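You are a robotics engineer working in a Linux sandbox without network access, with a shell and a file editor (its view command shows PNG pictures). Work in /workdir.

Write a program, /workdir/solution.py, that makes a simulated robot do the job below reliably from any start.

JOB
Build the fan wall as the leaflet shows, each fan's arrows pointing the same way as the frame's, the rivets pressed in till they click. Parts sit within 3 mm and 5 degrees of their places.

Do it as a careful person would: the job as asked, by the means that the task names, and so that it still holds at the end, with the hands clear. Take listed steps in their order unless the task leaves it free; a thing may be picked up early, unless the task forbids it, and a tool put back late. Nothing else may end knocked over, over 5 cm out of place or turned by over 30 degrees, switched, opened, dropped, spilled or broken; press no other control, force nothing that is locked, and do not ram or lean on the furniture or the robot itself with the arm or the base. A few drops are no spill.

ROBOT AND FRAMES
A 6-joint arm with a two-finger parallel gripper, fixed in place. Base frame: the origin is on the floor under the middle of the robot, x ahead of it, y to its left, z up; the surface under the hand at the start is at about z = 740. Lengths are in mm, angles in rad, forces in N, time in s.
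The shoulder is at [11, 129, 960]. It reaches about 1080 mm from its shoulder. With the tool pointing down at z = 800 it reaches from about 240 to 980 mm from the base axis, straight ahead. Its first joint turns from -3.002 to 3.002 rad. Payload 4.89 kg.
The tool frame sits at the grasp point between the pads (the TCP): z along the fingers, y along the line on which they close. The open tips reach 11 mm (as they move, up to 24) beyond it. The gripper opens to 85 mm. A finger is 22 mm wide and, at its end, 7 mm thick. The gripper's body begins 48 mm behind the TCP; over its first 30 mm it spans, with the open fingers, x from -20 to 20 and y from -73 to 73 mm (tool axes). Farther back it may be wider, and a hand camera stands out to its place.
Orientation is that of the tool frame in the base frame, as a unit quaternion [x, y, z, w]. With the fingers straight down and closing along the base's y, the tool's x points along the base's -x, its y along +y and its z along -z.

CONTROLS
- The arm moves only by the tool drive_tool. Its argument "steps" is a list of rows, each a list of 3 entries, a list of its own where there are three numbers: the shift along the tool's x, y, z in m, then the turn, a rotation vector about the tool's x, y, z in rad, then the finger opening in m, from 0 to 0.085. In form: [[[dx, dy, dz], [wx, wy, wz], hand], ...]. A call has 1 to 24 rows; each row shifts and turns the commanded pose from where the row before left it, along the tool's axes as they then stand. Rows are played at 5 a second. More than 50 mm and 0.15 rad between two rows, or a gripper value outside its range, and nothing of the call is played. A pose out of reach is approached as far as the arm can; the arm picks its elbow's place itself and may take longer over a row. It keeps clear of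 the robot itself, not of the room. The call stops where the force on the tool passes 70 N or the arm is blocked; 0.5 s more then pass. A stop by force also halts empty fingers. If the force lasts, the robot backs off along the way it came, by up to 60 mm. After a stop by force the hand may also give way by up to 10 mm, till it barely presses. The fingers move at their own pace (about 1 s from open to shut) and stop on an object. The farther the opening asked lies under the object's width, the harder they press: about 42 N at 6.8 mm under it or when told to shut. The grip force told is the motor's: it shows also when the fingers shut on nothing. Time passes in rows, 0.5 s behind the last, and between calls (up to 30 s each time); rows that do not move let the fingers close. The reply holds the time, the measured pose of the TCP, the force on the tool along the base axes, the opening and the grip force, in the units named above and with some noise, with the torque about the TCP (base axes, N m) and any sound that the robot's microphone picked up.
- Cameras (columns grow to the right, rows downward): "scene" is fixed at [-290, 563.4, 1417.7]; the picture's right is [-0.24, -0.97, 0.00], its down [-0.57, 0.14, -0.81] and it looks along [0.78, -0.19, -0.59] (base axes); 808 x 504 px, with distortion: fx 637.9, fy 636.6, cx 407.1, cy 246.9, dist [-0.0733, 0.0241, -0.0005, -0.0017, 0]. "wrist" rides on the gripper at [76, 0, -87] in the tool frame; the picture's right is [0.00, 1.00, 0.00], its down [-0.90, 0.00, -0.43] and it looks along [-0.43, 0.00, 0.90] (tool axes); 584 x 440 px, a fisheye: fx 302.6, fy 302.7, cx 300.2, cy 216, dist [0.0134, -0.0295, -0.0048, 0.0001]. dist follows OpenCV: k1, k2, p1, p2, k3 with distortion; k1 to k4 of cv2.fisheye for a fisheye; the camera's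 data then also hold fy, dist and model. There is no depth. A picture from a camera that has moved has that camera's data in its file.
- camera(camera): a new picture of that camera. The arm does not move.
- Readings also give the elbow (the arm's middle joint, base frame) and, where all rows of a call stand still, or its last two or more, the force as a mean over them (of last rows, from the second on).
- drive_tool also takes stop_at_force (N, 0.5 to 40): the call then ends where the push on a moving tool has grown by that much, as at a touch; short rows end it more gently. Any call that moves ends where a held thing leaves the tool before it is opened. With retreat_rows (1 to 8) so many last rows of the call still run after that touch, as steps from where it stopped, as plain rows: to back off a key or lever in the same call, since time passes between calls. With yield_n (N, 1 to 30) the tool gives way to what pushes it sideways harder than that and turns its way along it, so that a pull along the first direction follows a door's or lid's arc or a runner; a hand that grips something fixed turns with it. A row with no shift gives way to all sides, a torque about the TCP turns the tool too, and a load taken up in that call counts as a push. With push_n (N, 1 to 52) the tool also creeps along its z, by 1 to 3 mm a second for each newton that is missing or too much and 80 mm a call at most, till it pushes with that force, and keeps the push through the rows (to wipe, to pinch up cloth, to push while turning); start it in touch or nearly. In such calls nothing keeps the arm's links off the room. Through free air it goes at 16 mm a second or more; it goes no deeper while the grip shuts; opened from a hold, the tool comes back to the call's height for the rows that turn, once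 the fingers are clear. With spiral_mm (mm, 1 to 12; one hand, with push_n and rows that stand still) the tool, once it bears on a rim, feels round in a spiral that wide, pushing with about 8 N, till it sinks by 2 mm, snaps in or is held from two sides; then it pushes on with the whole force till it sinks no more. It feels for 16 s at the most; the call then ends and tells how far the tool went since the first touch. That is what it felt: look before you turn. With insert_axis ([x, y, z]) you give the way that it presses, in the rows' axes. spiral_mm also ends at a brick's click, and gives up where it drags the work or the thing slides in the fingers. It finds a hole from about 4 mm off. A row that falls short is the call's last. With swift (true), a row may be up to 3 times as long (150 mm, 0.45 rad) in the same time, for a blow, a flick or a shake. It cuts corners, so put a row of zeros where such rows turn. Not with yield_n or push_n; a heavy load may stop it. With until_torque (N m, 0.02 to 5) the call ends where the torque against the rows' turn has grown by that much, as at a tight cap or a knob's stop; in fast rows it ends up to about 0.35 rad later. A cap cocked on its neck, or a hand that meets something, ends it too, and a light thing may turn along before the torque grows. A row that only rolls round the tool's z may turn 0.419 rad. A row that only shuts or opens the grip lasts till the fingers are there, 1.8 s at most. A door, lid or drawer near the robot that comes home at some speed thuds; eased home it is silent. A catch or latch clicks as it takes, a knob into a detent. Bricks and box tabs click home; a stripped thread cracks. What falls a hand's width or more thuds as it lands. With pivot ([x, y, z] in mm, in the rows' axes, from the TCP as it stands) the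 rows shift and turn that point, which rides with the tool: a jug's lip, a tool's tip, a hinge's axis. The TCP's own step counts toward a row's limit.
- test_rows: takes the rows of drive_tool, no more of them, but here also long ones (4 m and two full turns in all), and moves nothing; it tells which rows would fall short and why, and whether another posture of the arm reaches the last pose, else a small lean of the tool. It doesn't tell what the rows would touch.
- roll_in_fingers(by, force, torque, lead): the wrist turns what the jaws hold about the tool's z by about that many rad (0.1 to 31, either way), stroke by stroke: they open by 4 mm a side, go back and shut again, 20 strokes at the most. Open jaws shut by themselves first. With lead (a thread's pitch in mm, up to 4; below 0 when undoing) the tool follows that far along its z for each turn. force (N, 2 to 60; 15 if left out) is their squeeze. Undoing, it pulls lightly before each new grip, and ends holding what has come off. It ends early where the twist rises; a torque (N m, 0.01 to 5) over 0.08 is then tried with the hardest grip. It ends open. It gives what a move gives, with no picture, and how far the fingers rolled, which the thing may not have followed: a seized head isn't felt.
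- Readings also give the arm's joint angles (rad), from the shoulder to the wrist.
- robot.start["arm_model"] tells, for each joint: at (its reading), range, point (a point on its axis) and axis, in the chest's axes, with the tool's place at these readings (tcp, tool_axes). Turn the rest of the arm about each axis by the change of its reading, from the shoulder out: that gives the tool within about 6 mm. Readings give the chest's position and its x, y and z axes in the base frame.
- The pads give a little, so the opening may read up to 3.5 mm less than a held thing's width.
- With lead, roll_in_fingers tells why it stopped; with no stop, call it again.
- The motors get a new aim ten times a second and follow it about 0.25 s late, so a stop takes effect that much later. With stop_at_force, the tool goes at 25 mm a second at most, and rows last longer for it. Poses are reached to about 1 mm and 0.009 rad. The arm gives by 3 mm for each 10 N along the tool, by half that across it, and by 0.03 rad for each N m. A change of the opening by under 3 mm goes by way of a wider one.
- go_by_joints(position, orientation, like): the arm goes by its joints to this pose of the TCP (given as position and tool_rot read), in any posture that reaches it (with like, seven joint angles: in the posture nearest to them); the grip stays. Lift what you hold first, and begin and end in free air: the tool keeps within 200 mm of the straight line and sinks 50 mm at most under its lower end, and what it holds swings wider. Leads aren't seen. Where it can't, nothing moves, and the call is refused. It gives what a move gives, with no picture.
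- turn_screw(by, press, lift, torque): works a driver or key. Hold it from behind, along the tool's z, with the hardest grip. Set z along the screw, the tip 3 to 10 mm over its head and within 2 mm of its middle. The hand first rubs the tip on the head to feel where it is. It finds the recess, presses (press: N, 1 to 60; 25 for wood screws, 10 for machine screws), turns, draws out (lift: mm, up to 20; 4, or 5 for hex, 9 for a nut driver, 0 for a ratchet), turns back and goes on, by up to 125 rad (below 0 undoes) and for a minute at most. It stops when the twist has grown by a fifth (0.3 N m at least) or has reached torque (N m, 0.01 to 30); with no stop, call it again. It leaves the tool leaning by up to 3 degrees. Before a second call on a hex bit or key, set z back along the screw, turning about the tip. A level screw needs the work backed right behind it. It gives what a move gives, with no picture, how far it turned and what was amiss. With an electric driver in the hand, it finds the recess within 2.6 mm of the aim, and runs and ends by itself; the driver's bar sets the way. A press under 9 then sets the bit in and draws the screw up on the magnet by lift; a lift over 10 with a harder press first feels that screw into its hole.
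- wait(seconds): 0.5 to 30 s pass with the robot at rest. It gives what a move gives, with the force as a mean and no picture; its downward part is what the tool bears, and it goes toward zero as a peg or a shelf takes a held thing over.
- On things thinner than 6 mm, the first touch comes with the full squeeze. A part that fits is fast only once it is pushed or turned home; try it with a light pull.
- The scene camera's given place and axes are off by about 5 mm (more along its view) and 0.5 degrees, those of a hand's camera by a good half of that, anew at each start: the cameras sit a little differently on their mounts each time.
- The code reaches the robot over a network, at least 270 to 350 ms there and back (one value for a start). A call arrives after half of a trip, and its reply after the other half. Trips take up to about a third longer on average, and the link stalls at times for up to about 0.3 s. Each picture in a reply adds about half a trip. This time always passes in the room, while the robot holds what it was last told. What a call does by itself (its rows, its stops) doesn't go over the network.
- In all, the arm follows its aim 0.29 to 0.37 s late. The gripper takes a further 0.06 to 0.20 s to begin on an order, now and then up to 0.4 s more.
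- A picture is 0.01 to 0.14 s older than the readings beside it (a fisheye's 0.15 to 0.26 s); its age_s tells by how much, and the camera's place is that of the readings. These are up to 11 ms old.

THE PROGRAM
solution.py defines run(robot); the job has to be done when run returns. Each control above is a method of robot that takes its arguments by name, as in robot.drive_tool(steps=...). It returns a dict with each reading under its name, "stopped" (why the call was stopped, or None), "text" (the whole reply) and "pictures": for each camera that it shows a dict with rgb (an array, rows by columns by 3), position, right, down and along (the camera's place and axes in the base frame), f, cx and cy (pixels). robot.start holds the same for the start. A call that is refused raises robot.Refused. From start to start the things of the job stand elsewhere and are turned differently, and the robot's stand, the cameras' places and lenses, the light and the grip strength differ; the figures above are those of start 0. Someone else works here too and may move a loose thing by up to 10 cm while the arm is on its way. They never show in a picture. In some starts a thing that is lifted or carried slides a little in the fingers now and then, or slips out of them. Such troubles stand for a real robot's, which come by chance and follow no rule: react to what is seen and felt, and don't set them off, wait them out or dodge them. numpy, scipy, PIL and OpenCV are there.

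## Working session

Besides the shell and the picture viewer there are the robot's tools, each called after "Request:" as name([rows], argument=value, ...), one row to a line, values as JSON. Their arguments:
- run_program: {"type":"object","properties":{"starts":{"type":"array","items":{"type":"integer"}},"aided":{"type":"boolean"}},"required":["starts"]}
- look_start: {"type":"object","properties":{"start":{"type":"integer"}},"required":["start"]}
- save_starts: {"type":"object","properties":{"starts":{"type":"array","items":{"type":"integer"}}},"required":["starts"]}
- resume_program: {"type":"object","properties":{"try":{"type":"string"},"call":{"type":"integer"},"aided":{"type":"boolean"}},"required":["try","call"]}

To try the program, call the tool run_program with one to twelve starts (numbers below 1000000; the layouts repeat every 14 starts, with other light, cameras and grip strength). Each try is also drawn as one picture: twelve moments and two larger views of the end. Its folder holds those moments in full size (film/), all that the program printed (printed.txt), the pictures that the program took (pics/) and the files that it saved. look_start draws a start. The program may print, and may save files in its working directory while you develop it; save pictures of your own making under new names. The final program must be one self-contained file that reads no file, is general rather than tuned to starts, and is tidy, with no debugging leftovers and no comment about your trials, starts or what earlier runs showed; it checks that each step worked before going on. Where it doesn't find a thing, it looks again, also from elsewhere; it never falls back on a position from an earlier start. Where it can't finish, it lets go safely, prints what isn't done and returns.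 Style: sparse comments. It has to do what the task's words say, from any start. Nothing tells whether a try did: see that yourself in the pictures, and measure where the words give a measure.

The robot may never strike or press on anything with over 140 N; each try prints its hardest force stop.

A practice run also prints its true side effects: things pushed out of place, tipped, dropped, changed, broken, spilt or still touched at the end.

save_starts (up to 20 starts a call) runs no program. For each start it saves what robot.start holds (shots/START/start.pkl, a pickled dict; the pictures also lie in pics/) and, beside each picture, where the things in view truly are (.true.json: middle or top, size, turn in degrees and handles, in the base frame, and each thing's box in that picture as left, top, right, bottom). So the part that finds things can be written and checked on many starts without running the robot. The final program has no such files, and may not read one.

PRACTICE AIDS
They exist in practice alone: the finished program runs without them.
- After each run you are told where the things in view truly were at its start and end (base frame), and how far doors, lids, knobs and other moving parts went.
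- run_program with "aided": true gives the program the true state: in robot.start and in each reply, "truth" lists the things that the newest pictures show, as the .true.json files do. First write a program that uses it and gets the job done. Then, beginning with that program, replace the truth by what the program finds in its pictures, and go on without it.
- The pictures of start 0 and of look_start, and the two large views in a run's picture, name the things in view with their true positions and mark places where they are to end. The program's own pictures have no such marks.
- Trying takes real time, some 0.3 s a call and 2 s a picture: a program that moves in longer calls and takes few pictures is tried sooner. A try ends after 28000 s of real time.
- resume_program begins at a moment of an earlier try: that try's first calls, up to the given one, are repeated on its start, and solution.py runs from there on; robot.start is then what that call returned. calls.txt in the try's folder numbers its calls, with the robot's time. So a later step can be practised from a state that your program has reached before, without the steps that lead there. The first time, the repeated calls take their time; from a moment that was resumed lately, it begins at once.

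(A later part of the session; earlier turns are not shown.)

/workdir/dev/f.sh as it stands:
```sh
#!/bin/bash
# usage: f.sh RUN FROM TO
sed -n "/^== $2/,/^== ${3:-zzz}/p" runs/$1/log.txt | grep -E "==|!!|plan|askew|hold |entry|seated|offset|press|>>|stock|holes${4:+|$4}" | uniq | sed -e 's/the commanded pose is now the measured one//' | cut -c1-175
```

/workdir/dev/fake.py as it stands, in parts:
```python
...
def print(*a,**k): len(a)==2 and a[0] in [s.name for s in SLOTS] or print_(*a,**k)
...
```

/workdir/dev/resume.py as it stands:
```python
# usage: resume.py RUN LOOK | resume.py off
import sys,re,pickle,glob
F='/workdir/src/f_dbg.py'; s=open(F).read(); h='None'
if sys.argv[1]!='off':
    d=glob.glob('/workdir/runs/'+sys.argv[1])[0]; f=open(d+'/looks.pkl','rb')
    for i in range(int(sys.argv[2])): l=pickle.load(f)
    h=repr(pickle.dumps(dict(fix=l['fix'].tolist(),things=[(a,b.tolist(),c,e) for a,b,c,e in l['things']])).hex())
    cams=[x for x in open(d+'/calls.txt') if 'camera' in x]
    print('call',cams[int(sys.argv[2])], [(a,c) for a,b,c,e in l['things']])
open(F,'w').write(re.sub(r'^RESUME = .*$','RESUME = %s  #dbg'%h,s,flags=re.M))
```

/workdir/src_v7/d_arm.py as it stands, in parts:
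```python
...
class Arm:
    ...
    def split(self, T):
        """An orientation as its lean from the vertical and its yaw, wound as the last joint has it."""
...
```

```bash
cd /workdir; dev/f.sh 030_start219 "guard 2" "" "grille|DROP|grasp|confirm guard" | cut -c1-160
```

```text
== guard 2
  plan guard(askew 90) q0.00 [659.2, 427.5, 779.2] truth[0.3, -0.5, 0.8] tilt 90 w 80 cost 7.0 z [0.0, 0.0, -1.0] [877.9, 199.7, 767.6]
  confirm guard(askew 90) q0.77 [659.0, 427.2, 779.2] truth[0.5, -0.1, 0.8] tilt 90 moved 0.3 
  confirm guard(askew 90) q0.75 [659.0, 427.3, 779.2] truth[0.5, -0.2, 0.8] tilt 90 moved 0.1 
  confirm guard(askew 90) q0.76 [659.2, 426.7, 779.2] truth[0.3, 0.4, 0.9] tilt 90 moved 0.6 
  confirm guard(askew 90) q0.78 [659.0, 427.1, 779.1] truth[0.5, -0.0, 1.0] tilt 90 moved 0.5 
  grasp 80.1 80
== guard 2
  hold guard(askew 90) q0.96 [870.9, 196.9, 812.3] truth[-0.4, 1.2, 1.8] tilt 90 shift [-0.7, -0.4, 0.9] 2
== guard 2
  plan guard(90) q0.00 [866.7, 209.1, 742.5] truth[3.8, -11.0, 71.6] tilt 90 w 26 cost 8.0 z [0.6, 0.1, -0.8] None
  confirm guard(90) q1.00 [866.9, 210.4, 742.5] truth[-0.4, -1.3, -0.5] tilt 90 moved 1.3 
  confirm guard(90) q1.00 [866.9, 210.4, 742.5] truth[-0.4, -1.2, -0.4] tilt 90 moved 0.0 
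  confirm guard(90) q1.00 [866.8, 210.0, 742.5] truth[-0.3, -0.9, -0.4] tilt 90 moved 0.3 
  confirm guard(90) q0.98 [866.8, 210.2, 742.5] truth[-0.3, -1.1, -0.4] tilt 90 moved 0.2 
  grasp 26.1 26
== guard 2
  hold guard(0) q0.33 [572.4, 527.8, 905.1] truth[-0.9, -0.7, -1.0] tilt 0 shift [-1.1, 0.0, 0.4] 0
  entry (0, 0) left 0.1 short 0 doubt 0.0
== guard 2
  offset 0.0 guard(0) q0.75 [513.4, 468.5, 791.6] truth[-0.9, -0.3, 0.5] tilt 0 14.0 off [0.6, -0.3, -0.4]
== guard 3
  stock rivet(180) q0.57 [656.4, 81.8, 755.5] truth[9.1, 2.3, -7.5] tilt 90 45
  grille 1.07 guard(askew 9) q0.75 [478.1, 581.2, 790.8] truth[0.4, -0.1, 1.2] tilt 9 [(90, 1), (11, 1), (26, 0), (1, 1)]
  plan guard(askew 9) q0.75 [478.1, 581.2, 790.8] truth[0.4, -0.1, 1.2] tilt 9 w 26 cost 8.0 z [-0.4, -0.3, -0.9] None
  confirm guard(askew 9) q0.79 [478.4, 581.1, 790.8] truth[0.1, 0.1, 1.2] tilt 9 moved 0.3 
  confirm guard(askew 9) q0.79 [478.4, 581.1, 790.8] truth[0.1, 0.1, 1.2] tilt 9 moved 0.0 
  confirm guard(askew 9) q0.75 [478.3, 580.6, 790.8] truth[0.2, 0.5, 1.3] tilt 9 moved 0.5 
  confirm guard(askew 9) q0.69 [478.4, 580.8, 790.8] truth[0.1, 0.3, 1.3] tilt 9 moved 0.2 
  grasp 26.2 26
== guard 3
   >> ['heard: thud']
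!! the guard has slipped out
   >> ['stopped in row 1: the held thing left the tool; ']
!! stopped in row 1: the held thing left the tool; 
  grille 2.64 guard(askew 90) q0.77 [669.2, 412.5, 776.6] truth[0.3, -0.3, 0.4] tilt 90 [(57, 1), (63, 1), (135, 1), (51, 0)]
== guard 3
  plan guard(askew 90) q0.77 [669.2, 412.5, 776.6] truth[0.3, -0.3, 0.4] tilt 90 w 80 cost 5.7 z [-0.3, -0.3, -0.9] [873.2, 208.4, 742.5]
  confirm guard(askew 90) q0.77 [668.8, 411.7, 776.6] truth[0.7, 0.4, 0.5] tilt 90 moved 0.9 
  confirm guard(askew 90) q0.72 [668.7, 411.6, 776.5] truth[0.7, 0.5, 0.5] tilt 90 moved 0.1 
  confirm guard(askew 90) q0.83 [669.3, 411.8, 776.4] truth[0.2, 0.3, 0.6] tilt 90 moved 0.6 
  confirm guard(askew 90) q0.77 [669.1, 411.8, 776.3] truth[0.5, 0.3, 0.7] tilt 90 moved 0.3 
  grasp 80.1 80
== guard 3
  hold guard(askew 90) q0.65 [875.6, 199.0, 786.0] truth[-2.1, 1.1, 1.0] tilt 90 shift [-1.5, -0.4, 2.1] -5
== guard 3
  plan guard(90) q0.77 [873.2, 200.0, 742.5] truth[0.3, 0.2, 44.5] tilt 90 w 26 cost 8.0 z [-0.0, 0.6, -0.8] None
  confirm guard(90) q1.00 [870.3, 201.1, 742.5] truth[0.2, -1.0, -0.5] tilt 90 moved 3.1 
  confirm guard(90) q1.00 [870.3, 201.1, 742.5] truth[0.2, -1.0, -0.5] tilt 90 moved 0.0 
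  confirm guard(90) q1.00 [870.6, 201.0, 742.5] truth[-0.1, -0.8, -0.5] tilt 90 moved 0.3 
  confirm guard(90) q0.97 [870.5, 201.0, 742.5] truth[-0.0, -0.9, -0.5] tilt 90 moved 0.1 
  grasp 26.0 26
== guard 3
   >> ['heard: thud', 'stopped in row 15: the held thing left the tool; ']
!! stopped in row 15: the held thing left the tool; 
  grille 5.83 guard(askew 90) q0.89 [906.3, 273.6, 742.4] truth[0.2, -0.5, -0.4] tilt 90 [(141, 1), (150, 1), (263, 1), (117, 1)]
== guard 3
  plan guard(90) q0.89 [906.3, 273.6, 742.5] truth[0.2, -0.5, -0.5] tilt 90 w 80 cost 3.0 z [0.0, -0.0, -1.0] [871.5, 220.7, 742.5]
  confirm guard(90) q0.87 [906.9, 272.5, 742.5] truth[-0.4, 0.6, -0.5] tilt 90 moved 1.3 
  confirm guard(90) q0.87 [906.9, 272.5, 742.5] truth[-0.4, 0.6, -0.5] tilt 90 moved 0.0 
  confirm guard(90) q0.79 [906.7, 272.4, 742.5] truth[-0.3, 0.8, -0.5] tilt 90 moved 0.2 
  confirm guard(90) q0.78 [906.9, 272.4, 742.5] truth[-0.4, 0.8, -0.4] tilt 90 moved 0.2 
  grasp 79.9 80
== guard 3
  hold guard(90) q0.71 [874.1, 213.7, 785.7] truth[0.3, -0.6, 1.4] tilt 90 shift [-1.3, -0.3, 1.5] 1
== guard 3
  plan guard(90) q0.89 [874.3, 212.6, 742.5] truth[0.2, 0.5, 44.5] tilt 90 w 26 cost 8.0 z [-0.2, 0.5, -0.8] None
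  confirm guard(90) q1.00 [873.2, 212.9, 742.5] truth[0.2, -0.7, -0.5] tilt 90 moved 1.1 
  confirm guard(90) q1.00 [873.2, 212.9, 742.5] truth[0.2, -0.8, -0.5] tilt 90 moved 0.0 
  confirm guard(90) q1.00 [873.3, 212.6, 742.5] truth[0.2, -0.4, -0.5] tilt 90 moved 0.3 
  confirm guard(90) q0.97 [873.3, 212.8, 742.5] truth[0.2, -0.6, -0.5] tilt 90 moved 0.2 
  grasp 26.2 26
== guard 3
  hold guard(0) q0.50 [644.6, 459.2, 906.0] truth[-1.1, 0.0, -0.0] tilt 0 shift [-1.2, -0.1, 0.0] 0
  entry (0, 0) left -0.0 short 0 doubt 0.0
== guard 3
  offset 0.0 guard(0) q0.46 [581.8, 399.7, 791.2] truth[-0.3, -0.5, 0.9] tilt 0 -2.0 off [-0.2, 0.6, -0.9]
  offset 0 guard(0) q0.74 [580.5, 400.5, 792.0] truth[1.0, -1.3, 0.0] tilt 0 44.321891904917905 off [-1.3, 1.0, -0.1]
```

```bash
cd /workdir; python dev/resume.py off; sed -i "s/^DROPS, ZONE, CHANCE = .*/DROPS, ZONE, CHANCE = {}, 75, 0.25  #dbg/" src/f_dbg.py; python dev/build.py final; awk 'length>120' solution.py; grep -nE "dbg|log\(|DBG|tell\(|truth|open\(" solution.py; python -m pyflakes solution.py 2>&1 | head; cp solution.py dev/final_2.py; rm -rf src_v7; cp -r src src_v7; timeout 500 python dev/fake.py 1,5,9,11
```

```text
1887 lines
python3.13: No module named pyflakes
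1 left [] rows 1785 40s stops 3 short [] []
5 left [] rows 1499 32s stops 0 short [] []
9 left [] rows 1673 31s stops 2 short [] []
11 left [] rows 1703 29s stops 3 short [] []
```

Request:
run_program(starts=[300,301,302,303,304,305,306])

```text
start 300: the program ran to its end; ended at 1061 s after 555 calls; force stops 0; side effects: none; picture: runs/031_start300/film.png
truly, at the start (base frame, mm): fan frame middle [546.0, 499.0, 787.0], turned 135.0 degrees; bay fan middle [255.0, 509.0, 780.0], turned 74.0 degrees; finger guard middle [701.0, 243.0, 794.0], turned -51.0 degrees; bay fan middle [296.0, 676.0, 780.0], turned 120.0 degrees; finger guard middle [736.0, 271.0, 794.0], turned -51.0 degrees; bay fan middle [349.0, 814.0, 780.0], turned -52.0 degrees; finger guard middle [771.0, 299.0, 794.0], turned -51.0 degrees; top rail middle [452.0, 364.0, 758.0], turned -52.0 degrees; push rivet middle [604.0, 122.0, 748.0], turned -176.0 degrees; push rivet middle [915.0, 287.0, 748.0], turned -125.0 degrees; push rivet middle [874.0, 263.0, 748.0], turned 10.0 degrees; push rivet middle [560.0, 187.0, 748.0], turned 46.0 degrees
truly, at the end (base frame, mm): fan frame middle [546.0, 499.0, 787.0], turned 135.0 degrees; bay fan middle [538.0, 491.0, 784.0], turned 135.0 degrees; finger guard middle [487.0, 579.0, 792.0], turned -45.0 degrees; bay fan middle [608.0, 422.0, 784.0], turned 135.0 degrees; finger guard middle [556.0, 509.0, 792.0], turned -45.0 degrees; bay fan middle [468.0, 561.0, 784.0], turned 135.0 degrees; finger guard middle [626.0, 440.0, 792.0], turned -45.0 degrees; top rail middle [538.0, 490.0, 843.0], turned -45.0 degrees; push rivet middle [503.0, 525.0, 831.0], turned 106.0 degrees; push rivet middle [572.0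, 456.0, 831.0], turned 147.0 degrees; push rivet middle [642.0, 387.0, 831.0], turned 136.0 degrees; push rivet middle [434.0, 595.0, 831.0], turned 153.0 degrees; leaflet middle [707.0, 708.0, 873.0], turned -53.0 degrees

start 301: the program ran to its end; ended at 1125 s after 598 calls; force stops 0; side effects: none; picture: runs/031_start301/film.png
truly, at the start (base frame, mm): fan frame middle [452.0, 577.0, 787.0], turned -45.0 degrees; bay fan middle [178.0, 735.0, 780.0], turned 149.0 degrees; finger guard middle [674.0, 352.0, 794.0], turned -42.0 degrees; bay fan middle [283.0, 759.0, 780.0], turned -153.0 degrees; finger guard middle [705.0, 385.0, 794.0], turned -42.0 degrees; bay fan middle [301.0, 864.0, 780.0], turned 131.0 degrees; finger guard middle [735.0, 418.0, 794.0], turned -42.0 degrees; top rail middle [266.0, 499.0, 758.0], turned -43.0 degrees; push rivet middle [506.0, 228.0, 748.0], turned 73.0 degrees; push rivet middle [559.0, 356.0, 748.0], turned 136.0 degrees; push rivet middle [782.0, 261.0, 748.0], turned 128.0 degrees; push rivet middle [618.0, 420.0, 748.0], turned 150.0 degrees; rivet holder middle [590.0, 237.0, 753.0], turned -45.0 degrees; guard rack middle [705.0, 385.0, 749.0], turned -42.0 degrees
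truly, at the end (base frame, mm): fan frame middle [452.0, 577.0, 787.0], turned -45.0 degrees; bay fan middle [461.0, 585.0, 784.0], turned -45.0 degrees; finger guard middle [442.0, 567.0, 792.0], turned -45.0 degrees; bay fan middle [391.0, 654.0, 784.0], turned -45.0 degrees; finger guard middle [372.0, 636.0, 792.0], turned -45.0 degrees; bay fan middle [530.0, 517.0, 784.0], turned -45.0 degrees; finger guard middle [511.0, 497.0, 792.0], turned -45.0 degrees; top rail middle [461.0, 585.0, 843.0], turned -45.0 degrees; push rivet middle [356.0, 689.0, 831.0], turned 133.0 degrees; push rivet middle [426.0, 620.0, 831.0], turned 106.0 degrees; push rivet middle [495.0, 551.0, 831.0], turned 168.0 degrees; push rivet middle [565.0, 482.0, 831.0], turned 119.0 degrees; guard rack middle [705.0, 385.0, 749.0], turned -42.0 degrees; leaflet middle [685.0, 720.0, 873.0], turned -32.0 degrees; rivet holder middle [590.0, 237.0, 753.0], turned -45.0 degrees

start 302: the program ran to its end; ended at 1067 s after 566 calls; force stops 0; side effects: none; picture: runs/031_start302/film.png
truly, at the start (base frame, mm): fan frame middle [419.0, 498.0, 787.0], turned -49.0 degrees; bay fan middle [212.0, 682.0, 780.0], turned -29.0 degrees; finger guard middle [683.0, 214.0, 794.0], turned -9.0 degrees; bay fan middle [276.0, 741.0, 780.0], turned -33.0 degrees; finger guard middle [691.0, 258.0, 794.0], turned -9.0 degrees; bay fan middle [333.0, 830.0, 780.0], turned -108.0 degrees; finger guard middle [698.0, 302.0, 794.0], turned -9.0 degrees; top rail middle [325.0, 405.0, 758.0], turned 143.0 degrees; push rivet middle [552.0, 306.0, 748.0], turned -19.0 degrees; push rivet middle [634.0, 373.0, 748.0], turned -64.0 degrees; push rivet middle [466.0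, 197.0, 748.0], turned 41.0 degrees; push rivet middle [502.0, 152.0, 748.0], turned 31.0 degrees
truly, at the end (base frame, mm): fan frame middle [419.0, 498.0, 787.0], turned -49.0 degrees; bay fan middle [428.0, 506.0, 784.0], turned -49.0 degrees; finger guard middle [472.0, 415.0, 792.0], turned -49.0 degrees; bay fan middle [493.0, 432.0, 784.0], turned -49.0 degrees; finger guard middle [409.0, 489.0, 792.0], turned -49.0 degrees; bay fan middle [363.0, 580.0, 784.0], turned -49.0 degrees; finger guard middle [344.0, 563.0, 792.0], turned -49.0 degrees; top rail middle [428.0, 507.0, 843.0], turned 131.0 degrees; push rivet middle [332.0, 617.0, 831.0], turned 134.0 degrees; push rivet middle [460.0, 469.0, 831.0], turned -79.0 degrees; push rivet middle [396.0, 543.0, 831.0], turned 114.0 degrees; push rivet middle [525.0, 395.0, 831.0], turned -154.0 degrees; leaflet middle [648.0, 609.0, 873.0], turned -48.0 degrees; guard rack middle [691.0, 258.0, 749.0], turned -9.0 degrees; rivet holder middle [590.0, 166.0, 753.0], turned -45.0 degrees

start 303: the program ran to its end; ended at 964 s after 521 calls; force stops 0; side effects: none; picture: runs/031_start303/film.png
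truly, at the start (base frame, mm): fan frame middle [522.0, 479.0, 787.0], turned -45.0 degrees; bay fan middle [393.0, 677.0, 780.0], turned 25.0 degrees; finger guard middle [728.0, 264.0, 794.0], turned -47.0 degrees; bay fan middle [249.0, 675.0, 780.0], turned 168.0 degrees; finger guard middle [760.0, 295.0, 794.0], turned -47.0 degrees; bay fan middle [395.0, 841.0, 780.0], turned 160.0 degrees; finger guard middle [793.0, 325.0, 794.0], turned -47.0 degrees; top rail middle [412.0, 394.0, 758.0], turned 124.0 degrees; push rivet middle [690.0, 444.0, 748.0], turned 27.0 degrees; push rivet middle [665.0, 85.0, 748.0], turned -82.0 degrees; push rivet middle [889.0, 484.0, 748.0], turned 21.0 degrees; push rivet middle [639.0, 284.0, 748.0], turned 55.0 degrees; leaflet middle [685.0, 727.0, 873.0], turned -57.0 degrees
truly, at the end (base frame, mm): fan frame middle [522.0, 480.0, 787.0], turned -45.0 degrees; bay fan middle [600.0, 418.0, 784.0], turned -45.0 degrees; finger guard middle [582.0, 400.0, 792.0], turned -45.0 degrees; bay fan middle [461.0, 558.0, 784.0], turned -45.0 degrees; finger guard middle [512.0, 469.0, 792.0], turned -45.0 degrees; bay fan middle [531.0, 488.0, 784.0], turned -45.0 degrees; finger guard middle [443.0, 539.0, 792.0], turned -45.0 degrees; top rail middle [531.0, 488.0, 843.0], turned 135.0 degrees; push rivet middle [565.0, 453.0, 831.0], turned 138.0 degrees; push rivet middle [496.0, 523.0, 831.0], turned 117.0 degrees; push rivet middle [634.0, 384.0, 831.0], turned 90.0 degrees; push rivet middle [427.0, 592.0, 831.0], turned 131.0 degrees; guard rack middle [760.0, 295.0, 749.0], turned -47.0 degrees; rivet holder middle [661.0, 166.0, 753.0], turned -45.0 degrees; leaflet middle [685.0, 727.0, 873.0], turned -57.0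 degrees

start 304: the program ran to its end; ended at 1001 s after 563 calls; force stops 0; side effects: none; picture: runs/031_start304/film.png
truly, at the start (base frame, mm): fan frame middle [545.0, 483.0, 787.0], turned 119.0 degrees; bay fan middle [276.0, 794.0, 780.0], turned 50.0 degrees; finger guard middle [714.0, 196.0, 794.0], turned -52.0 degrees; bay fan middle [292.0, 490.0, 780.0], turned 34.0 degrees; finger guard middle [750.0, 224.0, 794.0], turned -52.0 degrees; bay fan middle [243.0, 656.0, 780.0], turned -75.0 degrees; finger guard middle [786.0, 251.0, 794.0], turned -52.0 degrees; top rail middle [460.0, 344.0, 758.0], turned -37.0 degrees; push rivet middle [625.0, 149.0, 748.0], turned 49.0 degrees; push rivet middle [798.0, 419.0, 748.0], turned 49.0 degrees; push rivet middle [804.0, 148.0, 748.0], turned -66.0 degrees; push rivet middle [897.0, 64.0, 748.0], turned 89.0 degrees; rivet holder middle [697.0, 131.0, 753.0], turned -45.0 degrees; guard rack middle [750.0, 224.0, 749.0], turned -52.0 degrees
truly, at the end (base frame, mm): fan frame middle [545.0, 483.0, 787.0], turned 119.0 degrees; bay fan middle [583.0, 391.0, 784.0], turned 120.0 degrees; finger guard middle [557.0, 490.0, 792.0], turned -61.0 degrees; bay fan middle [534.0, 476.0, 784.0], turned 119.0 degrees; finger guard middle [605.0, 405.0, 792.0], turned -61.0 degrees; bay fan middle [486.0, 562.0, 784.0], turned 119.0 degrees; finger guard middle [510.0, 575.0, 792.0], turned -61.0 degrees; top rail middle [535.0, 477.0, 843.0], turned -60.0 degrees; push rivet middle [462.0, 605.0, 831.0], turned 107.0 degrees; push rivet middle [558.0, 434.0, 831.0], turned 91.0 degrees; push rivet middle [607.0, 349.0, 831.0], turned 116.0 degrees; push rivet middle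 [510.0, 520.0, 831.0], turned 60.0 degrees; leaflet middle [839.0, 590.0, 873.0], turned -51.0 degrees

start 305: the program ran to its end; ended at 1255 s after 668 calls; force stops 0; side effects: none; picture: runs/031_start305/film.png
truly, at the start (base frame, mm): fan frame middle [601.0, 695.0, 787.0], turned -38.0 degrees; bay fan middle [320.0, 859.0, 780.0], turned -63.0 degrees; finger guard middle [753.0, 422.0, 794.0], turned -52.0 degrees; bay fan middle [444.0, 887.0, 780.0], turned 170.0 degrees; finger guard middle [788.0, 450.0, 794.0], turned -52.0 degrees; bay fan middle [268.0, 746.0, 780.0], turned -154.0 degrees; finger guard middle [823.0, 478.0, 794.0], turned -52.0 degrees; top rail middle [496.0, 532.0, 758.0], turned -50.0 degrees; push rivet middle [930.0, 595.0, 748.0], turned -133.0 degrees; push rivet middle [760.0, 539.0, 748.0], turned -43.0 degrees; push rivet middle [673.0, 249.0, 748.0], turned -178.0 degrees; push rivet middle [859.0, 356.0, 748.0], turned 44.0 degrees; rivet holder middle [697.0, 343.0, 753.0], turned -45.0 degrees
truly, at the end (base frame, mm): fan frame middle [601.0, 695.0, 787.0], turned -38.0 degrees; bay fan middle [530.0, 765.0, 784.0], turned -38.0 degrees; finger guard middle [670.0, 624.0, 792.0], turned -38.0 degrees; bay fan middle [686.0, 644.0, 784.0], turned -38.0 degrees; finger guard middle [515.0, 744.0, 792.0], turned -38.0 degrees; bay fan middle [608.0, 704.0, 784.0], turned -38.0 degrees; finger guard middle [591.0, 684.0, 792.0], turned -38.0 degrees; top rail middle [607.0, 705.0, 843.0], turned -38.0 degrees; push rivet middle [724.0, 615.0, 831.0], turned -112.0 degrees; push rivet middle [569.0, 735.0, 831.0], turned 128.0 degrees; push rivet middle [492.0, 795.0, 831.0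], turned 142.0 degrees; push rivet middle [647.0, 675.0, 831.0], turned 173.0 degrees; guard rack middle [788.0, 450.0, 749.0], turned -52.0 degrees; leaflet middle [734.0, 915.0, 873.0], turned -57.0 degrees; rivet holder middle [697.0, 343.0, 753.0], turned -45.0 degrees

start 306: the program ran to its end; ended at 1056 s after 549 calls; force stops 0; side effects: none; picture: runs/031_start306/film.png
truly, at the start (base frame, mm): fan frame middle [508.0, 585.0, 787.0], turned -41.0 degrees; bay fan middle [272.0, 531.0, 780.0], turned 121.0 degrees; finger guard middle [782.0, 278.0, 794.0], turned -40.0 degrees; bay fan middle [403.0, 891.0, 780.0], turned 73.0 degrees; finger guard middle [811.0, 312.0, 794.0], turned -40.0 degrees; bay fan middle [175.0, 768.0, 780.0], turned -17.0 degrees; finger guard middle [840.0, 347.0, 794.0], turned -40.0 degrees; top rail middle [468.0, 362.0, 758.0], turned -50.0 degrees; push rivet middle [390.0, 547.0, 748.0], turned -107.0 degrees; push rivet middle [759.0, 222.0, 748.0], turned 161.0 degrees; push rivet middle [967.0, 397.0, 748.0], turned 171.0 degrees; push rivet middle [563.0, 390.0, 748.0], turned 50.0 degrees
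truly, at the end (base frame, mm): fan frame middle [508.0, 585.0, 787.0], turned -41.0 degrees; bay fan middle [516.0, 595.0, 784.0], turned -41.0 degrees; finger guard middle [425.0, 639.0, 792.0], turned -41.0 degrees; bay fan middle [590.0, 530.0, 784.0], turned -41.0 degrees; finger guard middle [498.0, 575.0, 792.0], turned -41.0 degrees; bay fan middle [442.0, 659.0, 784.0], turned -41.0 degrees; finger guard middle [572.0, 510.0, 792.0], turned -41.0 degrees; top rail middle [516.0, 594.0, 843.0], turned -41.0 degrees; push rivet middle [553.0, 562.0, 831.0], turned 152.0 degrees; push rivet middle [405.0, 691.0, 831.0], turned 136.0 degrees; push rivet middle [627.0, 498.0, 831.0], turned 155.0 degrees; push rivet middle [479.0, 626.0, 831.0], turned 124.0 degrees; leaflet middle [737.0, 767.0, 873.0], turned -39.0 degrees; guard rack middle [811.0, 312.0, 749.0], turned -40.0 degrees; rivet holder middle [697.0, 202.0, 753.0], turned -45.0 degrees
```

```bash
cd /workdir; cmp solution.py dev/final_2.py && echo same
```

```text
same
```

Request:
run_program(starts=[307,308,309,310,311,312,313])

```text
start 307: the program ran to its end; ended at 934 s after 501 calls; force stops 0; side effects: none; picture: runs/032_start307/film.png
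truly, at the start (base frame, mm): fan frame middle [499.0, 526.0, 787.0], turned 149.0 degrees; bay fan middle [208.0, 832.0, 780.0], turned 96.0 degrees; finger guard middle [719.0, 312.0, 794.0], turned -22.0 degrees; bay fan middle [129.0, 631.0, 780.0], turned 139.0 degrees; finger guard middle [737.0, 353.0, 794.0], turned -22.0 degrees; bay fan middle [229.0, 679.0, 780.0], turned -161.0 degrees; finger guard middle [754.0, 395.0, 794.0], turned -22.0 degrees; top rail middle [341.0, 462.0, 758.0], turned -38.0 degrees; push rivet middle [311.0, 388.0, 748.0], turned -131.0 degrees; push rivet middle [581.0, 166.0, 748.0], turned -76.0 degrees; push rivet middle [517.0, 324.0, 748.0], turned 81.0 degrees; push rivet middle [475.0, 272.0, 748.0], turned 156.0 degrees
truly, at the end (base frame, mm): fan frame middle [499.0, 526.0, 787.0], turned 149.0 degrees; bay fan middle [409.0, 567.0, 784.0], turned 149.0 degrees; finger guard middle [506.0, 538.0, 792.0], turned -31.0 degrees; bay fan middle [576.0, 464.0, 784.0], turned 149.0 degrees; finger guard middle [423.0, 589.0, 792.0], turned -31.0 degrees; bay fan middle [492.0, 516.0, 784.0], turned 148.0 degrees; finger guard middle [590.0, 487.0, 792.0], turned -32.0 degrees; top rail middle [493.0, 516.0, 843.0], turned -31.0 degrees; push rivet middle [534.0, 490.0, 831.0], turned 148.0 degrees; push rivet middle [367.0, 592.0, 831.0], turned 153.0 degrees; push rivet middle [450.0, 541.0, 831.0], turned 134.0 degrees; push rivet middle [618.0, 439.0, 831.0], turned 154.0 degrees; leaflet middle [732.0, 690.0, 873.0], turned -50.0 degrees

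start 308: the program ran to its end; ended at 1313 s after 724 calls; force stops 0; side effects: none; picture: runs/032_start308/film.png
truly, at the start (base frame, mm): fan frame middle [498.0, 481.0, 787.0], turned -42.0 degrees; bay fan middle [258.0, 613.0, 780.0], turned -109.0 degrees; finger guard middle [750.0, 186.0, 794.0], turned -21.0 degrees; bay fan middle [470.0, 725.0, 780.0], turned 57.0 degrees; finger guard middle [766.0, 228.0, 794.0], turned -21.0 degrees; bay fan middle [531.0, 622.0, 780.0], turned -30.0 degrees; finger guard middle [782.0, 270.0, 794.0], turned -21.0 degrees; top rail middle [389.0, 399.0, 758.0], turned -50.0 degrees; push rivet middle [549.0, 247.0, 748.0], turned -109.0 degrees; push rivet middle [569.0, 174.0, 748.0], turned -168.0 degrees; push rivet middle [717.0, 411.0, 748.0], turned 71.0 degrees; push rivet middle [893.0, 369.0, 748.0], turned 105.0 degrees; rivet holder middle [661.0, 166.0, 753.0], turned -45.0 degrees
truly, at the end (base frame, mm): fan frame middle [499.0, 481.0, 787.0], turned -42.0 degrees; bay fan middle [507.0, 490.0, 784.0], turned -42.0 degrees; finger guard middle [562.0, 405.0, 792.0], turned -42.0 degrees; bay fan middle [579.0, 425.0, 784.0], turned -42.0 degrees; finger guard middle [489.0, 470.0, 792.0], turned -42.0 degrees; bay fan middle [434.0, 555.0, 784.0], turned -42.0 degrees; finger guard middle [416.0, 535.0, 792.0], turned -41.0 degrees; top rail middle [507.0, 490.0, 843.0], turned -42.0 degrees; push rivet middle [397.0, 588.0, 831.0], turned 136.0 degrees; push rivet middle [470.0, 523.0, 831.0], turned 122.0 degrees; push rivet middle [543.0, 458.0, 831.0], turned -42.0 degrees; push rivet middle [616.0, 392.0, 831.0], turned -146.0 degrees; guard rack middle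 [766.0, 228.0, 749.0], turned -21.0 degrees; rivet holder middle [661.0, 166.0, 753.0], turned -45.0 degrees; leaflet middle [769.0, 640.0, 873.0], turned -41.0 degrees

start 309: the program ran to its end; ended at 1760 s after 889 calls; force stops 0; side effects: none; picture: runs/032_start309/film.png
truly, at the start (base frame, mm): fan frame middle [461.0, 620.0, 787.0], turned 134.0 degrees; bay fan middle [526.0, 755.0, 780.0], turned 28.0 degrees; finger guard middle [694.0, 499.0, 794.0], turned -58.0 degrees; bay fan middle [263.0, 872.0, 780.0], turned -1.0 degrees; finger guard middle [732.0, 523.0, 794.0], turned -58.0 degrees; bay fan middle [394.0, 961.0, 780.0], turned -166.0 degrees; finger guard middle [770.0, 547.0, 794.0], turned -58.0 degrees; top rail middle [415.0, 509.0, 758.0], turned -40.0 degrees; push rivet middle [922.0, 544.0, 748.0], turned 173.0 degrees; push rivet middle [582.0, 645.0, 748.0], turned -64.0 degrees; push rivet middle [621.0, 452.0, 748.0], turned 39.0 degrees; push rivet middle [710.0, 389.0, 748.0], turned -27.0 degrees; rivet holder middle [661.0, 308.0, 753.0], turned -45.0 degrees; guard rack middle [732.0, 523.0, 749.0], turned -58.0 degrees
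truly, at the end (base frame, mm): fan frame middle [461.0, 620.0, 787.0], turned 134.0 degrees; bay fan middle [521.0, 541.0, 784.0], turned 135.0 degrees; finger guard middle [539.0, 560.0, 792.0], turned -45.0 degrees; bay fan middle [452.0, 611.0, 784.0], turned 134.0 degrees; finger guard middle [403.0, 700.0, 792.0], turned -46.0 degrees; bay fan middle [383.0, 681.0, 784.0], turned 134.0 degrees; finger guard middle [471.0, 630.0, 792.0], turned -46.0 degrees; top rail middle [452.0, 611.0, 843.0], turned -46.0 degrees; push rivet middle [349.0, 716.0, 831.0], turned 91.0 degrees; push rivet middle [418.0, 646.0, 831.0], turned 105.0 degrees; push rivet middle [555.0, 506.0, 831.0], turned 132.0 degrees; push rivet middle [486.0, 576.0, 831.0], turned 151.0 degrees; leaflet middle [717.0, 818.0, 873.0], turned -47.0 degrees

start 310: the program ran to its end; ended at 812 s after 449 calls; force stops 0; side effects: none; picture: runs/032_start310/film.png
truly, at the start (base frame, mm): fan frame middle [579.0, 481.0, 787.0], turned -43.0 degrees; bay fan middle [234.0, 778.0, 780.0], turned 106.0 degrees; finger guard middle [702.0, 235.0, 794.0], turned -53.0 degrees; bay fan middle [358.0, 623.0, 780.0], turned -102.0 degrees; finger guard middle [738.0, 262.0, 794.0], turned -53.0 degrees; bay fan middle [407.0, 717.0, 780.0], turned 146.0 degrees; finger guard middle [774.0, 289.0, 794.0], turned -53.0 degrees; top rail middle [407.0, 389.0, 758.0], turned -41.0 degrees; push rivet middle [628.0, 110.0, 748.0], turned -100.0 degrees; push rivet middle [852.0, 317.0, 748.0], turned -81.0 degrees; push rivet middle [572.0, 316.0, 748.0], turned -109.0 degrees; push rivet middle [791.0, 151.0, 748.0], turned 92.0 degrees
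truly, at the end (base frame, mm): fan frame middle [579.0, 481.0, 787.0], turned -43.0 degrees; bay fan middle [587.0, 491.0, 784.0], turned -43.0 degrees; finger guard middle [570.0, 471.0, 792.0], turned -43.0 degrees; bay fan middle [516.0, 558.0, 784.0], turned -43.0 degrees; finger guard middle [641.0, 404.0, 792.0], turned -43.0 degrees; bay fan middle [659.0, 423.0, 784.0], turned -44.0 degrees; finger guard middle [498.0, 539.0, 792.0], turned -43.0 degrees; top rail middle [587.0, 490.0, 843.0], turned -43.0 degrees; push rivet middle [694.0, 389.0, 831.0], turned 149.0 degrees; push rivet middle [623.0, 457.0, 831.0], turned 138.0 degrees; push rivet middle [480.0, 591.0, 831.0], turned 139.0 degrees; push rivet middle [552.0, 524.0, 831.0], turned 125.0 degrees; guard rack middle [738.0, 262.0, 749.0], turned -53.0 degrees; leaflet middle [712.0, 662.0, 873.0], turned -47.0 degrees; rivet holder middle [661.0, 166.0, 753.0], turned -45.0 degrees

start 311: the program ran to its end; ended at 1141 s after 612 calls; force stops 0; side effects: none; picture: runs/032_start311/film.png
truly, at the start (base frame, mm): fan frame middle [554.0, 512.0, 787.0], turned -45.0 degrees; bay fan middle [493.0, 855.0, 780.0], turned -15.0 degrees; finger guard middle [761.0, 292.0, 794.0], turned -32.0 degrees; bay fan middle [269.0, 595.0, 780.0], turned 39.0 degrees; finger guard middle [785.0, 330.0, 794.0], turned -32.0 degrees; bay fan middle [368.0, 737.0, 780.0], turned 136.0 degrees; finger guard middle [809.0, 368.0, 794.0], turned -32.0 degrees; top rail middle [430.0, 417.0, 758.0], turned 138.0 degrees; push rivet middle [955.0, 426.0, 748.0], turned 157.0 degrees; push rivet middle [829.0, 467.0, 748.0], turned -116.0 degrees; push rivet middle [804.0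, 176.0, 748.0], turned -51.0 degrees; push rivet middle [572.0, 273.0, 748.0], turned 178.0 degrees
truly, at the end (base frame, mm): fan frame middle [554.0, 512.0, 787.0], turned -45.0 degrees; bay fan middle [632.0, 452.0, 784.0], turned -45.0 degrees; finger guard middle [614.0, 433.0, 792.0], turned -45.0 degrees; bay fan middle [493.0, 591.0, 784.0], turned -45.0 degrees; finger guard middle [544.0, 502.0, 792.0], turned -45.0 degrees; bay fan middle [563.0, 521.0, 784.0], turned -45.0 degrees; finger guard middle [475.0, 571.0, 792.0], turned -45.0 degrees; top rail middle [562.0, 521.0, 843.0], turned 135.0 degrees; push rivet middle [667.0, 417.0, 831.0], turned -180.0 degrees; push rivet middle [528.0, 555.0, 831.0], turned 117.0 degrees; push rivet middle [598.0, 486.0, 831.0], turned 130.0 degrees; push rivet middle [459.0, 625.0, 831.0], turned 139.0 degrees; guard rack middle [785.0, 330.0, 749.0], turned -32.0 degrees; rivet holder middle [696.0, 202.0, 753.0], turned -45.0 degrees; leaflet middle [810.0, 705.0, 873.0], turned -42.0 degrees

start 312: the program ran to its end; ended at 989 s after 542 calls; force stops 0; side effects: none; picture: runs/032_start312/film.png
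truly, at the start (base frame, mm): fan frame middle [500.0, 522.0, 787.0], turned -27.0 degrees; bay fan middle [382.0, 750.0, 780.0], turned 132.0 degrees; finger guard middle [869.0, 278.0, 794.0], turned -21.0 degrees; bay fan middle [226.0, 622.0, 780.0], turned 156.0 degrees; finger guard middle [885.0, 320.0, 794.0], turned -21.0 degrees; bay fan middle [301.0, 706.0, 780.0], turned 68.0 degrees; finger guard middle [902.0, 362.0, 794.0], turned -21.0 degrees; top rail middle [410.0, 391.0, 758.0], turned -39.0 degrees; push rivet middle [922.0, 165.0, 748.0], turned 151.0 degrees; push rivet middle [767.0, 23.0, 748.0], turned 50.0 degrees; push rivet middle [652.0, 278.0, 748.0], turned 157.0 degrees; push rivet middle [621.0, 113.0, 748.0], turned 126.0 degrees; rivet holder middle [696.0, 131.0, 753.0], turned -45.0 degrees
truly, at the end (base frame, mm): fan frame middle [500.0, 522.0, 787.0], turned -27.0 degrees; bay fan middle [506.0, 533.0, 784.0], turned -28.0 degrees; finger guard middle [406.0, 554.0, 792.0], turned -27.0 degrees; bay fan middle [593.0, 489.0, 784.0], turned -27.0 degrees; finger guard middle [493.0, 509.0, 792.0], turned -27.0 degrees; bay fan middle [419.0, 579.0, 784.0], turned -27.0 degrees; finger guard middle [580.0, 464.0, 792.0], turned -27.0 degrees; top rail middle [506.0, 534.0, 843.0], turned -27.0 degrees; push rivet middle [636.0, 465.0, 831.0], turned 167.0 degrees; push rivet middle [463.0, 556.0, 831.0], turned 141.0 degrees; push rivet middle [376.0, 601.0, 831.0], turned 156.0 degrees; push rivet middle [549.0, 510.0, 831.0], turned 165.0 degrees; leaflet middle [745.0, 673.0, 873.0], turned -40.0 degrees; guard rack middle [885.0, 320.0, 749.0], turned -21.0 degrees; rivet holder middle [696.0, 131.0, 753.0],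 turned -45.0 degrees

start 313: the program ran to its end; ended at 836 s after 480 calls; force stops 0; side effects: none; picture: runs/032_start313/film.png
truly, at the start (base frame, mm): fan frame middle [510.0, 683.0, 787.0], turned -36.0 degrees; bay fan middle [172.0, 882.0, 780.0], turned 179.0 degrees; finger guard middle [735.0, 328.0, 794.0], turned -36.0 degrees; bay fan middle [153.0, 740.0, 780.0], turned -180.0 degrees; finger guard middle [761.0, 364.0, 794.0], turned -36.0 degrees; bay fan middle [367.0, 915.0, 780.0], turned -60.0 degrees; finger guard middle [787.0, 401.0, 794.0], turned -36.0 degrees; top rail middle [378.0, 541.0, 758.0], turned -47.0 degrees; push rivet middle [505.0, 511.0, 748.0], turned 44.0 degrees; push rivet middle [602.0, 443.0, 748.0], turned -2.0 degrees; push rivet middle [689.0, 471.0, 748.0], turned 5.0 degrees; push rivet middle [552.0, 326.0, 748.0], turned 95.0 degrees; rivet holder middle [661.0, 308.0, 753.0], turned -45.0 degrees
truly, at the end (base frame, mm): fan frame middle [510.0, 683.0, 787.0], turned -36.0 degrees; bay fan middle [518.0, 693.0, 784.0], turned -36.0 degrees; finger guard middle [502.0, 672.0, 792.0], turned -36.0 degrees; bay fan middle [439.0, 751.0, 784.0], turned -36.0 degrees; finger guard middle [423.0, 730.0, 792.0], turned -36.0 degrees; bay fan middle [596.0, 635.0, 784.0], turned -36.0 degrees; finger guard middle [580.0, 613.0, 792.0], turned -36.0 degrees; top rail middle [518.0, 693.0, 843.0], turned -36.0 degrees; push rivet middle [399.0, 780.0, 831.0], turned 150.0 degrees; push rivet middle [557.0, 664.0, 831.0], turned 158.0 degrees; push rivet middle [478.0, 722.0, 831.0], turned 130.0 degrees; push rivet middle [635.0, 606.0, 831.0], turned 142.0 degrees; leaflet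 middle [743.0, 787.0, 873.0], turned -38.0 degrees; guard rack middle [761.0, 364.0, 749.0], turned -36.0 degrees; rivet holder middle [661.0, 308.0, 753.0], turned -45.0 degrees
```

```bash
cd /workdir; cat > dev/measure.py <<'EOF'
import numpy as np
# frame; fans; guards; rail; rivets  (x y yaw), true end values from the replies
D='''300|546 499 135|538 491 135,608 422 135,468 561 135|487 579 -45,556 509 -45,626 440 -45|538 490 -45|503 525,572 456,642 387,434 595
301|452 577 -45|461 585 -45,391 654 -45,530 517 -45|442 567 -45,372 636 -45,511 497 -45|461 585 -45|356 689,426 620,495 551,565 482
302|419 498 -49|428 506 -49,493 432 -49,363 580 -49|472 415 -49,409 489 -49,344 563 -49|428 507 131|332 617,460 469,396 543,525 395
303|522 480 -45|600 418 -45,461 558 -45,531 488 -45|582 400 -45,512 469 -45,443 539 -45|531 488 135|565 453,496 523,634 384,427 592
304|545 483 119|583 391 120,534 476 119,486 562 119|557 490 -61,605 405 -61,510 575 -61|535 477 -60|462 605,558 434,607 349,510 520
305|601 695 -38|530 765 -38,686 644 -38,608 704 -38|670 624 -38,515 744 -38,591 684 -38|607 705 -38|724 615,569 735,492 795,647 675
306|508 585 -41|516 595 -41,590 530 -41,442 659 -41|425 639 -41,498 575 -41,572 510 -41|516 594 -41|553 562,405 691,627 498,479 626
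307|499 526 149|409 567 149,576 464 149,492 516 148|506 538 -31,423 589 -31,590 487 -32|493 516 -31|534 490,367 592,450 541,618 439
308|499 481 -42|507 490 -42,579 425 -42,434 555 -42|562 405 -42,489 470 -42,416 535 -41|507 490 -42|397 588,470 523,543 458,616 392
309|461 620 134|521 541 135,452 611 134,383 681 134|539 560 -45,403 700 -46,471 630 -46|452 611 -46|349 716,418 646,555 506,486 576
310|579 481 -43|587 491 -43,516 558 -43,659 423 -44|570 471 -43,641 404 -43,498 539 -43|587 490 -43|694 389,623 457,480 591,552 524
311|554 512 -45|632 452 -45,493 591 -45,563 521 -45|614 433 -45,544 502 -45,475 571 -45|562 521 135|667 417,528 555,598 486,459 625
312|500 522 -27|506 533 -28,593 489 -27,419 579 -27|406 554 -27,493 509 -27,580 464 -27|506 534 -27|636 465,463 556,376 601,549 510
313|510 683 -36|518 693 -36,439 751 -36,596 635 -36|502 672 -36,423 730 -36,580 613 -36|518 693 -36|399 780,557 664,478 722,635 606'''
for l in D.split('\n'):
    n,*g=l.split('|'); g=[np.array([p.split() for p in x.split(',')],float) for x in g]; f=g[0][0]; a=np.radians(f[2])
    R=np.array([[np.cos(a),-np.sin(a)],[np.sin(a),np.cos(a)]]); out=[]
    for P,xs,y,per in zip(g[1:],((-98,0,98),(-98,0,98),(0,),(-147,-49,49,147)),(12,-14.5,12,12),(360,180,180,0)):
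        q=(P[:,:2]-f[:2])@R; q=q[np.argsort(q[:,0])]; d=np.linalg.norm(q-np.c_[xs,[y]*len(xs)],axis=1).max()
        out.append('%.1fmm'%d+('/%.0f°'%abs((P[:,2]-f[2]+per/2)%per-per/2).max() if per else ''))
    print(n,*out)
EOF
python dev/measure.py; for r in runs/03[12]_*; do echo -n "$r $(cat $r/printed.txt | tr '\n' ' ') cams $(grep -c camera $r/calls.txt) pauses: "; awk '{if (NR>1 && $2-t>20) printf "%d ", $2; t=$2}' $r/calls.txt; echo; done
```

```text
300 1.4mm/0° 0.5mm/0° 0.7mm/0° 0.7mm
301 0.8mm/0° 0.5mm/0° 0.7mm/0° 0.7mm
302 0.8mm/0° 1.1mm/0° 1.1mm/0° 0.5mm
303 1.2mm/0° 1.1mm/0° 0.7mm/0° 0.8mm
304 1.3mm/1° 0.8mm/0° 0.5mm/1° 1.4mm
305 1.2mm/0° 1.2mm/0° 1.5mm/0° 1.1mm
306 1.0mm/0° 1.1mm/0° 0.1mm/0° 0.5mm
307 1.5mm/1° 1.1mm/1° 0.3mm/0° 1.3mm
308 1.1mm/0° 0.9mm/1° 0.1mm/0° 1.0mm
309 1.7mm/1° 0.7mm/1° 0.8mm/0° 1.9mm
310 1.5mm/1° 1.9mm/0° 0.3mm/0° 1.0mm
311 1.2mm/0° 1.1mm/0° 0.7mm/0° 0.9mm
312 2.0mm/1° 0.9mm/0° 1.4mm/0° 2.2mm
313 1.4mm/0° 1.4mm/0° 1.0mm/0° 1.2mm
runs/031_start300  cams 73 pauses: 62 129 345 990 
runs/031_start301  cams 74 pauses: 64 130 296 
runs/031_start302  cams 71 pauses: 63 131 652 
runs/031_start303  cams 63 pauses: 64 132 
runs/031_start304  cams 67 pauses: 63 127 
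runs/031_start305  cams 94 pauses: 61 123 510 578 1183 
runs/031_start306  cams 68 pauses: 65 134 
runs/032_start307  cams 57 pauses: 65 131 
runs/032_start308  cams 86 pauses: 62 127 
runs/032_start309  cams 125 pauses: 65 131 495 693 781 1157 1417 
runs/032_start310  cams 57 pauses: 64 128 
runs/032_start311  cams 74 pauses: 63 130 1015 
runs/032_start312  cams 68 pauses: 62 128 289 
runs/032_start313  cams 57 pauses: 61 126 
```

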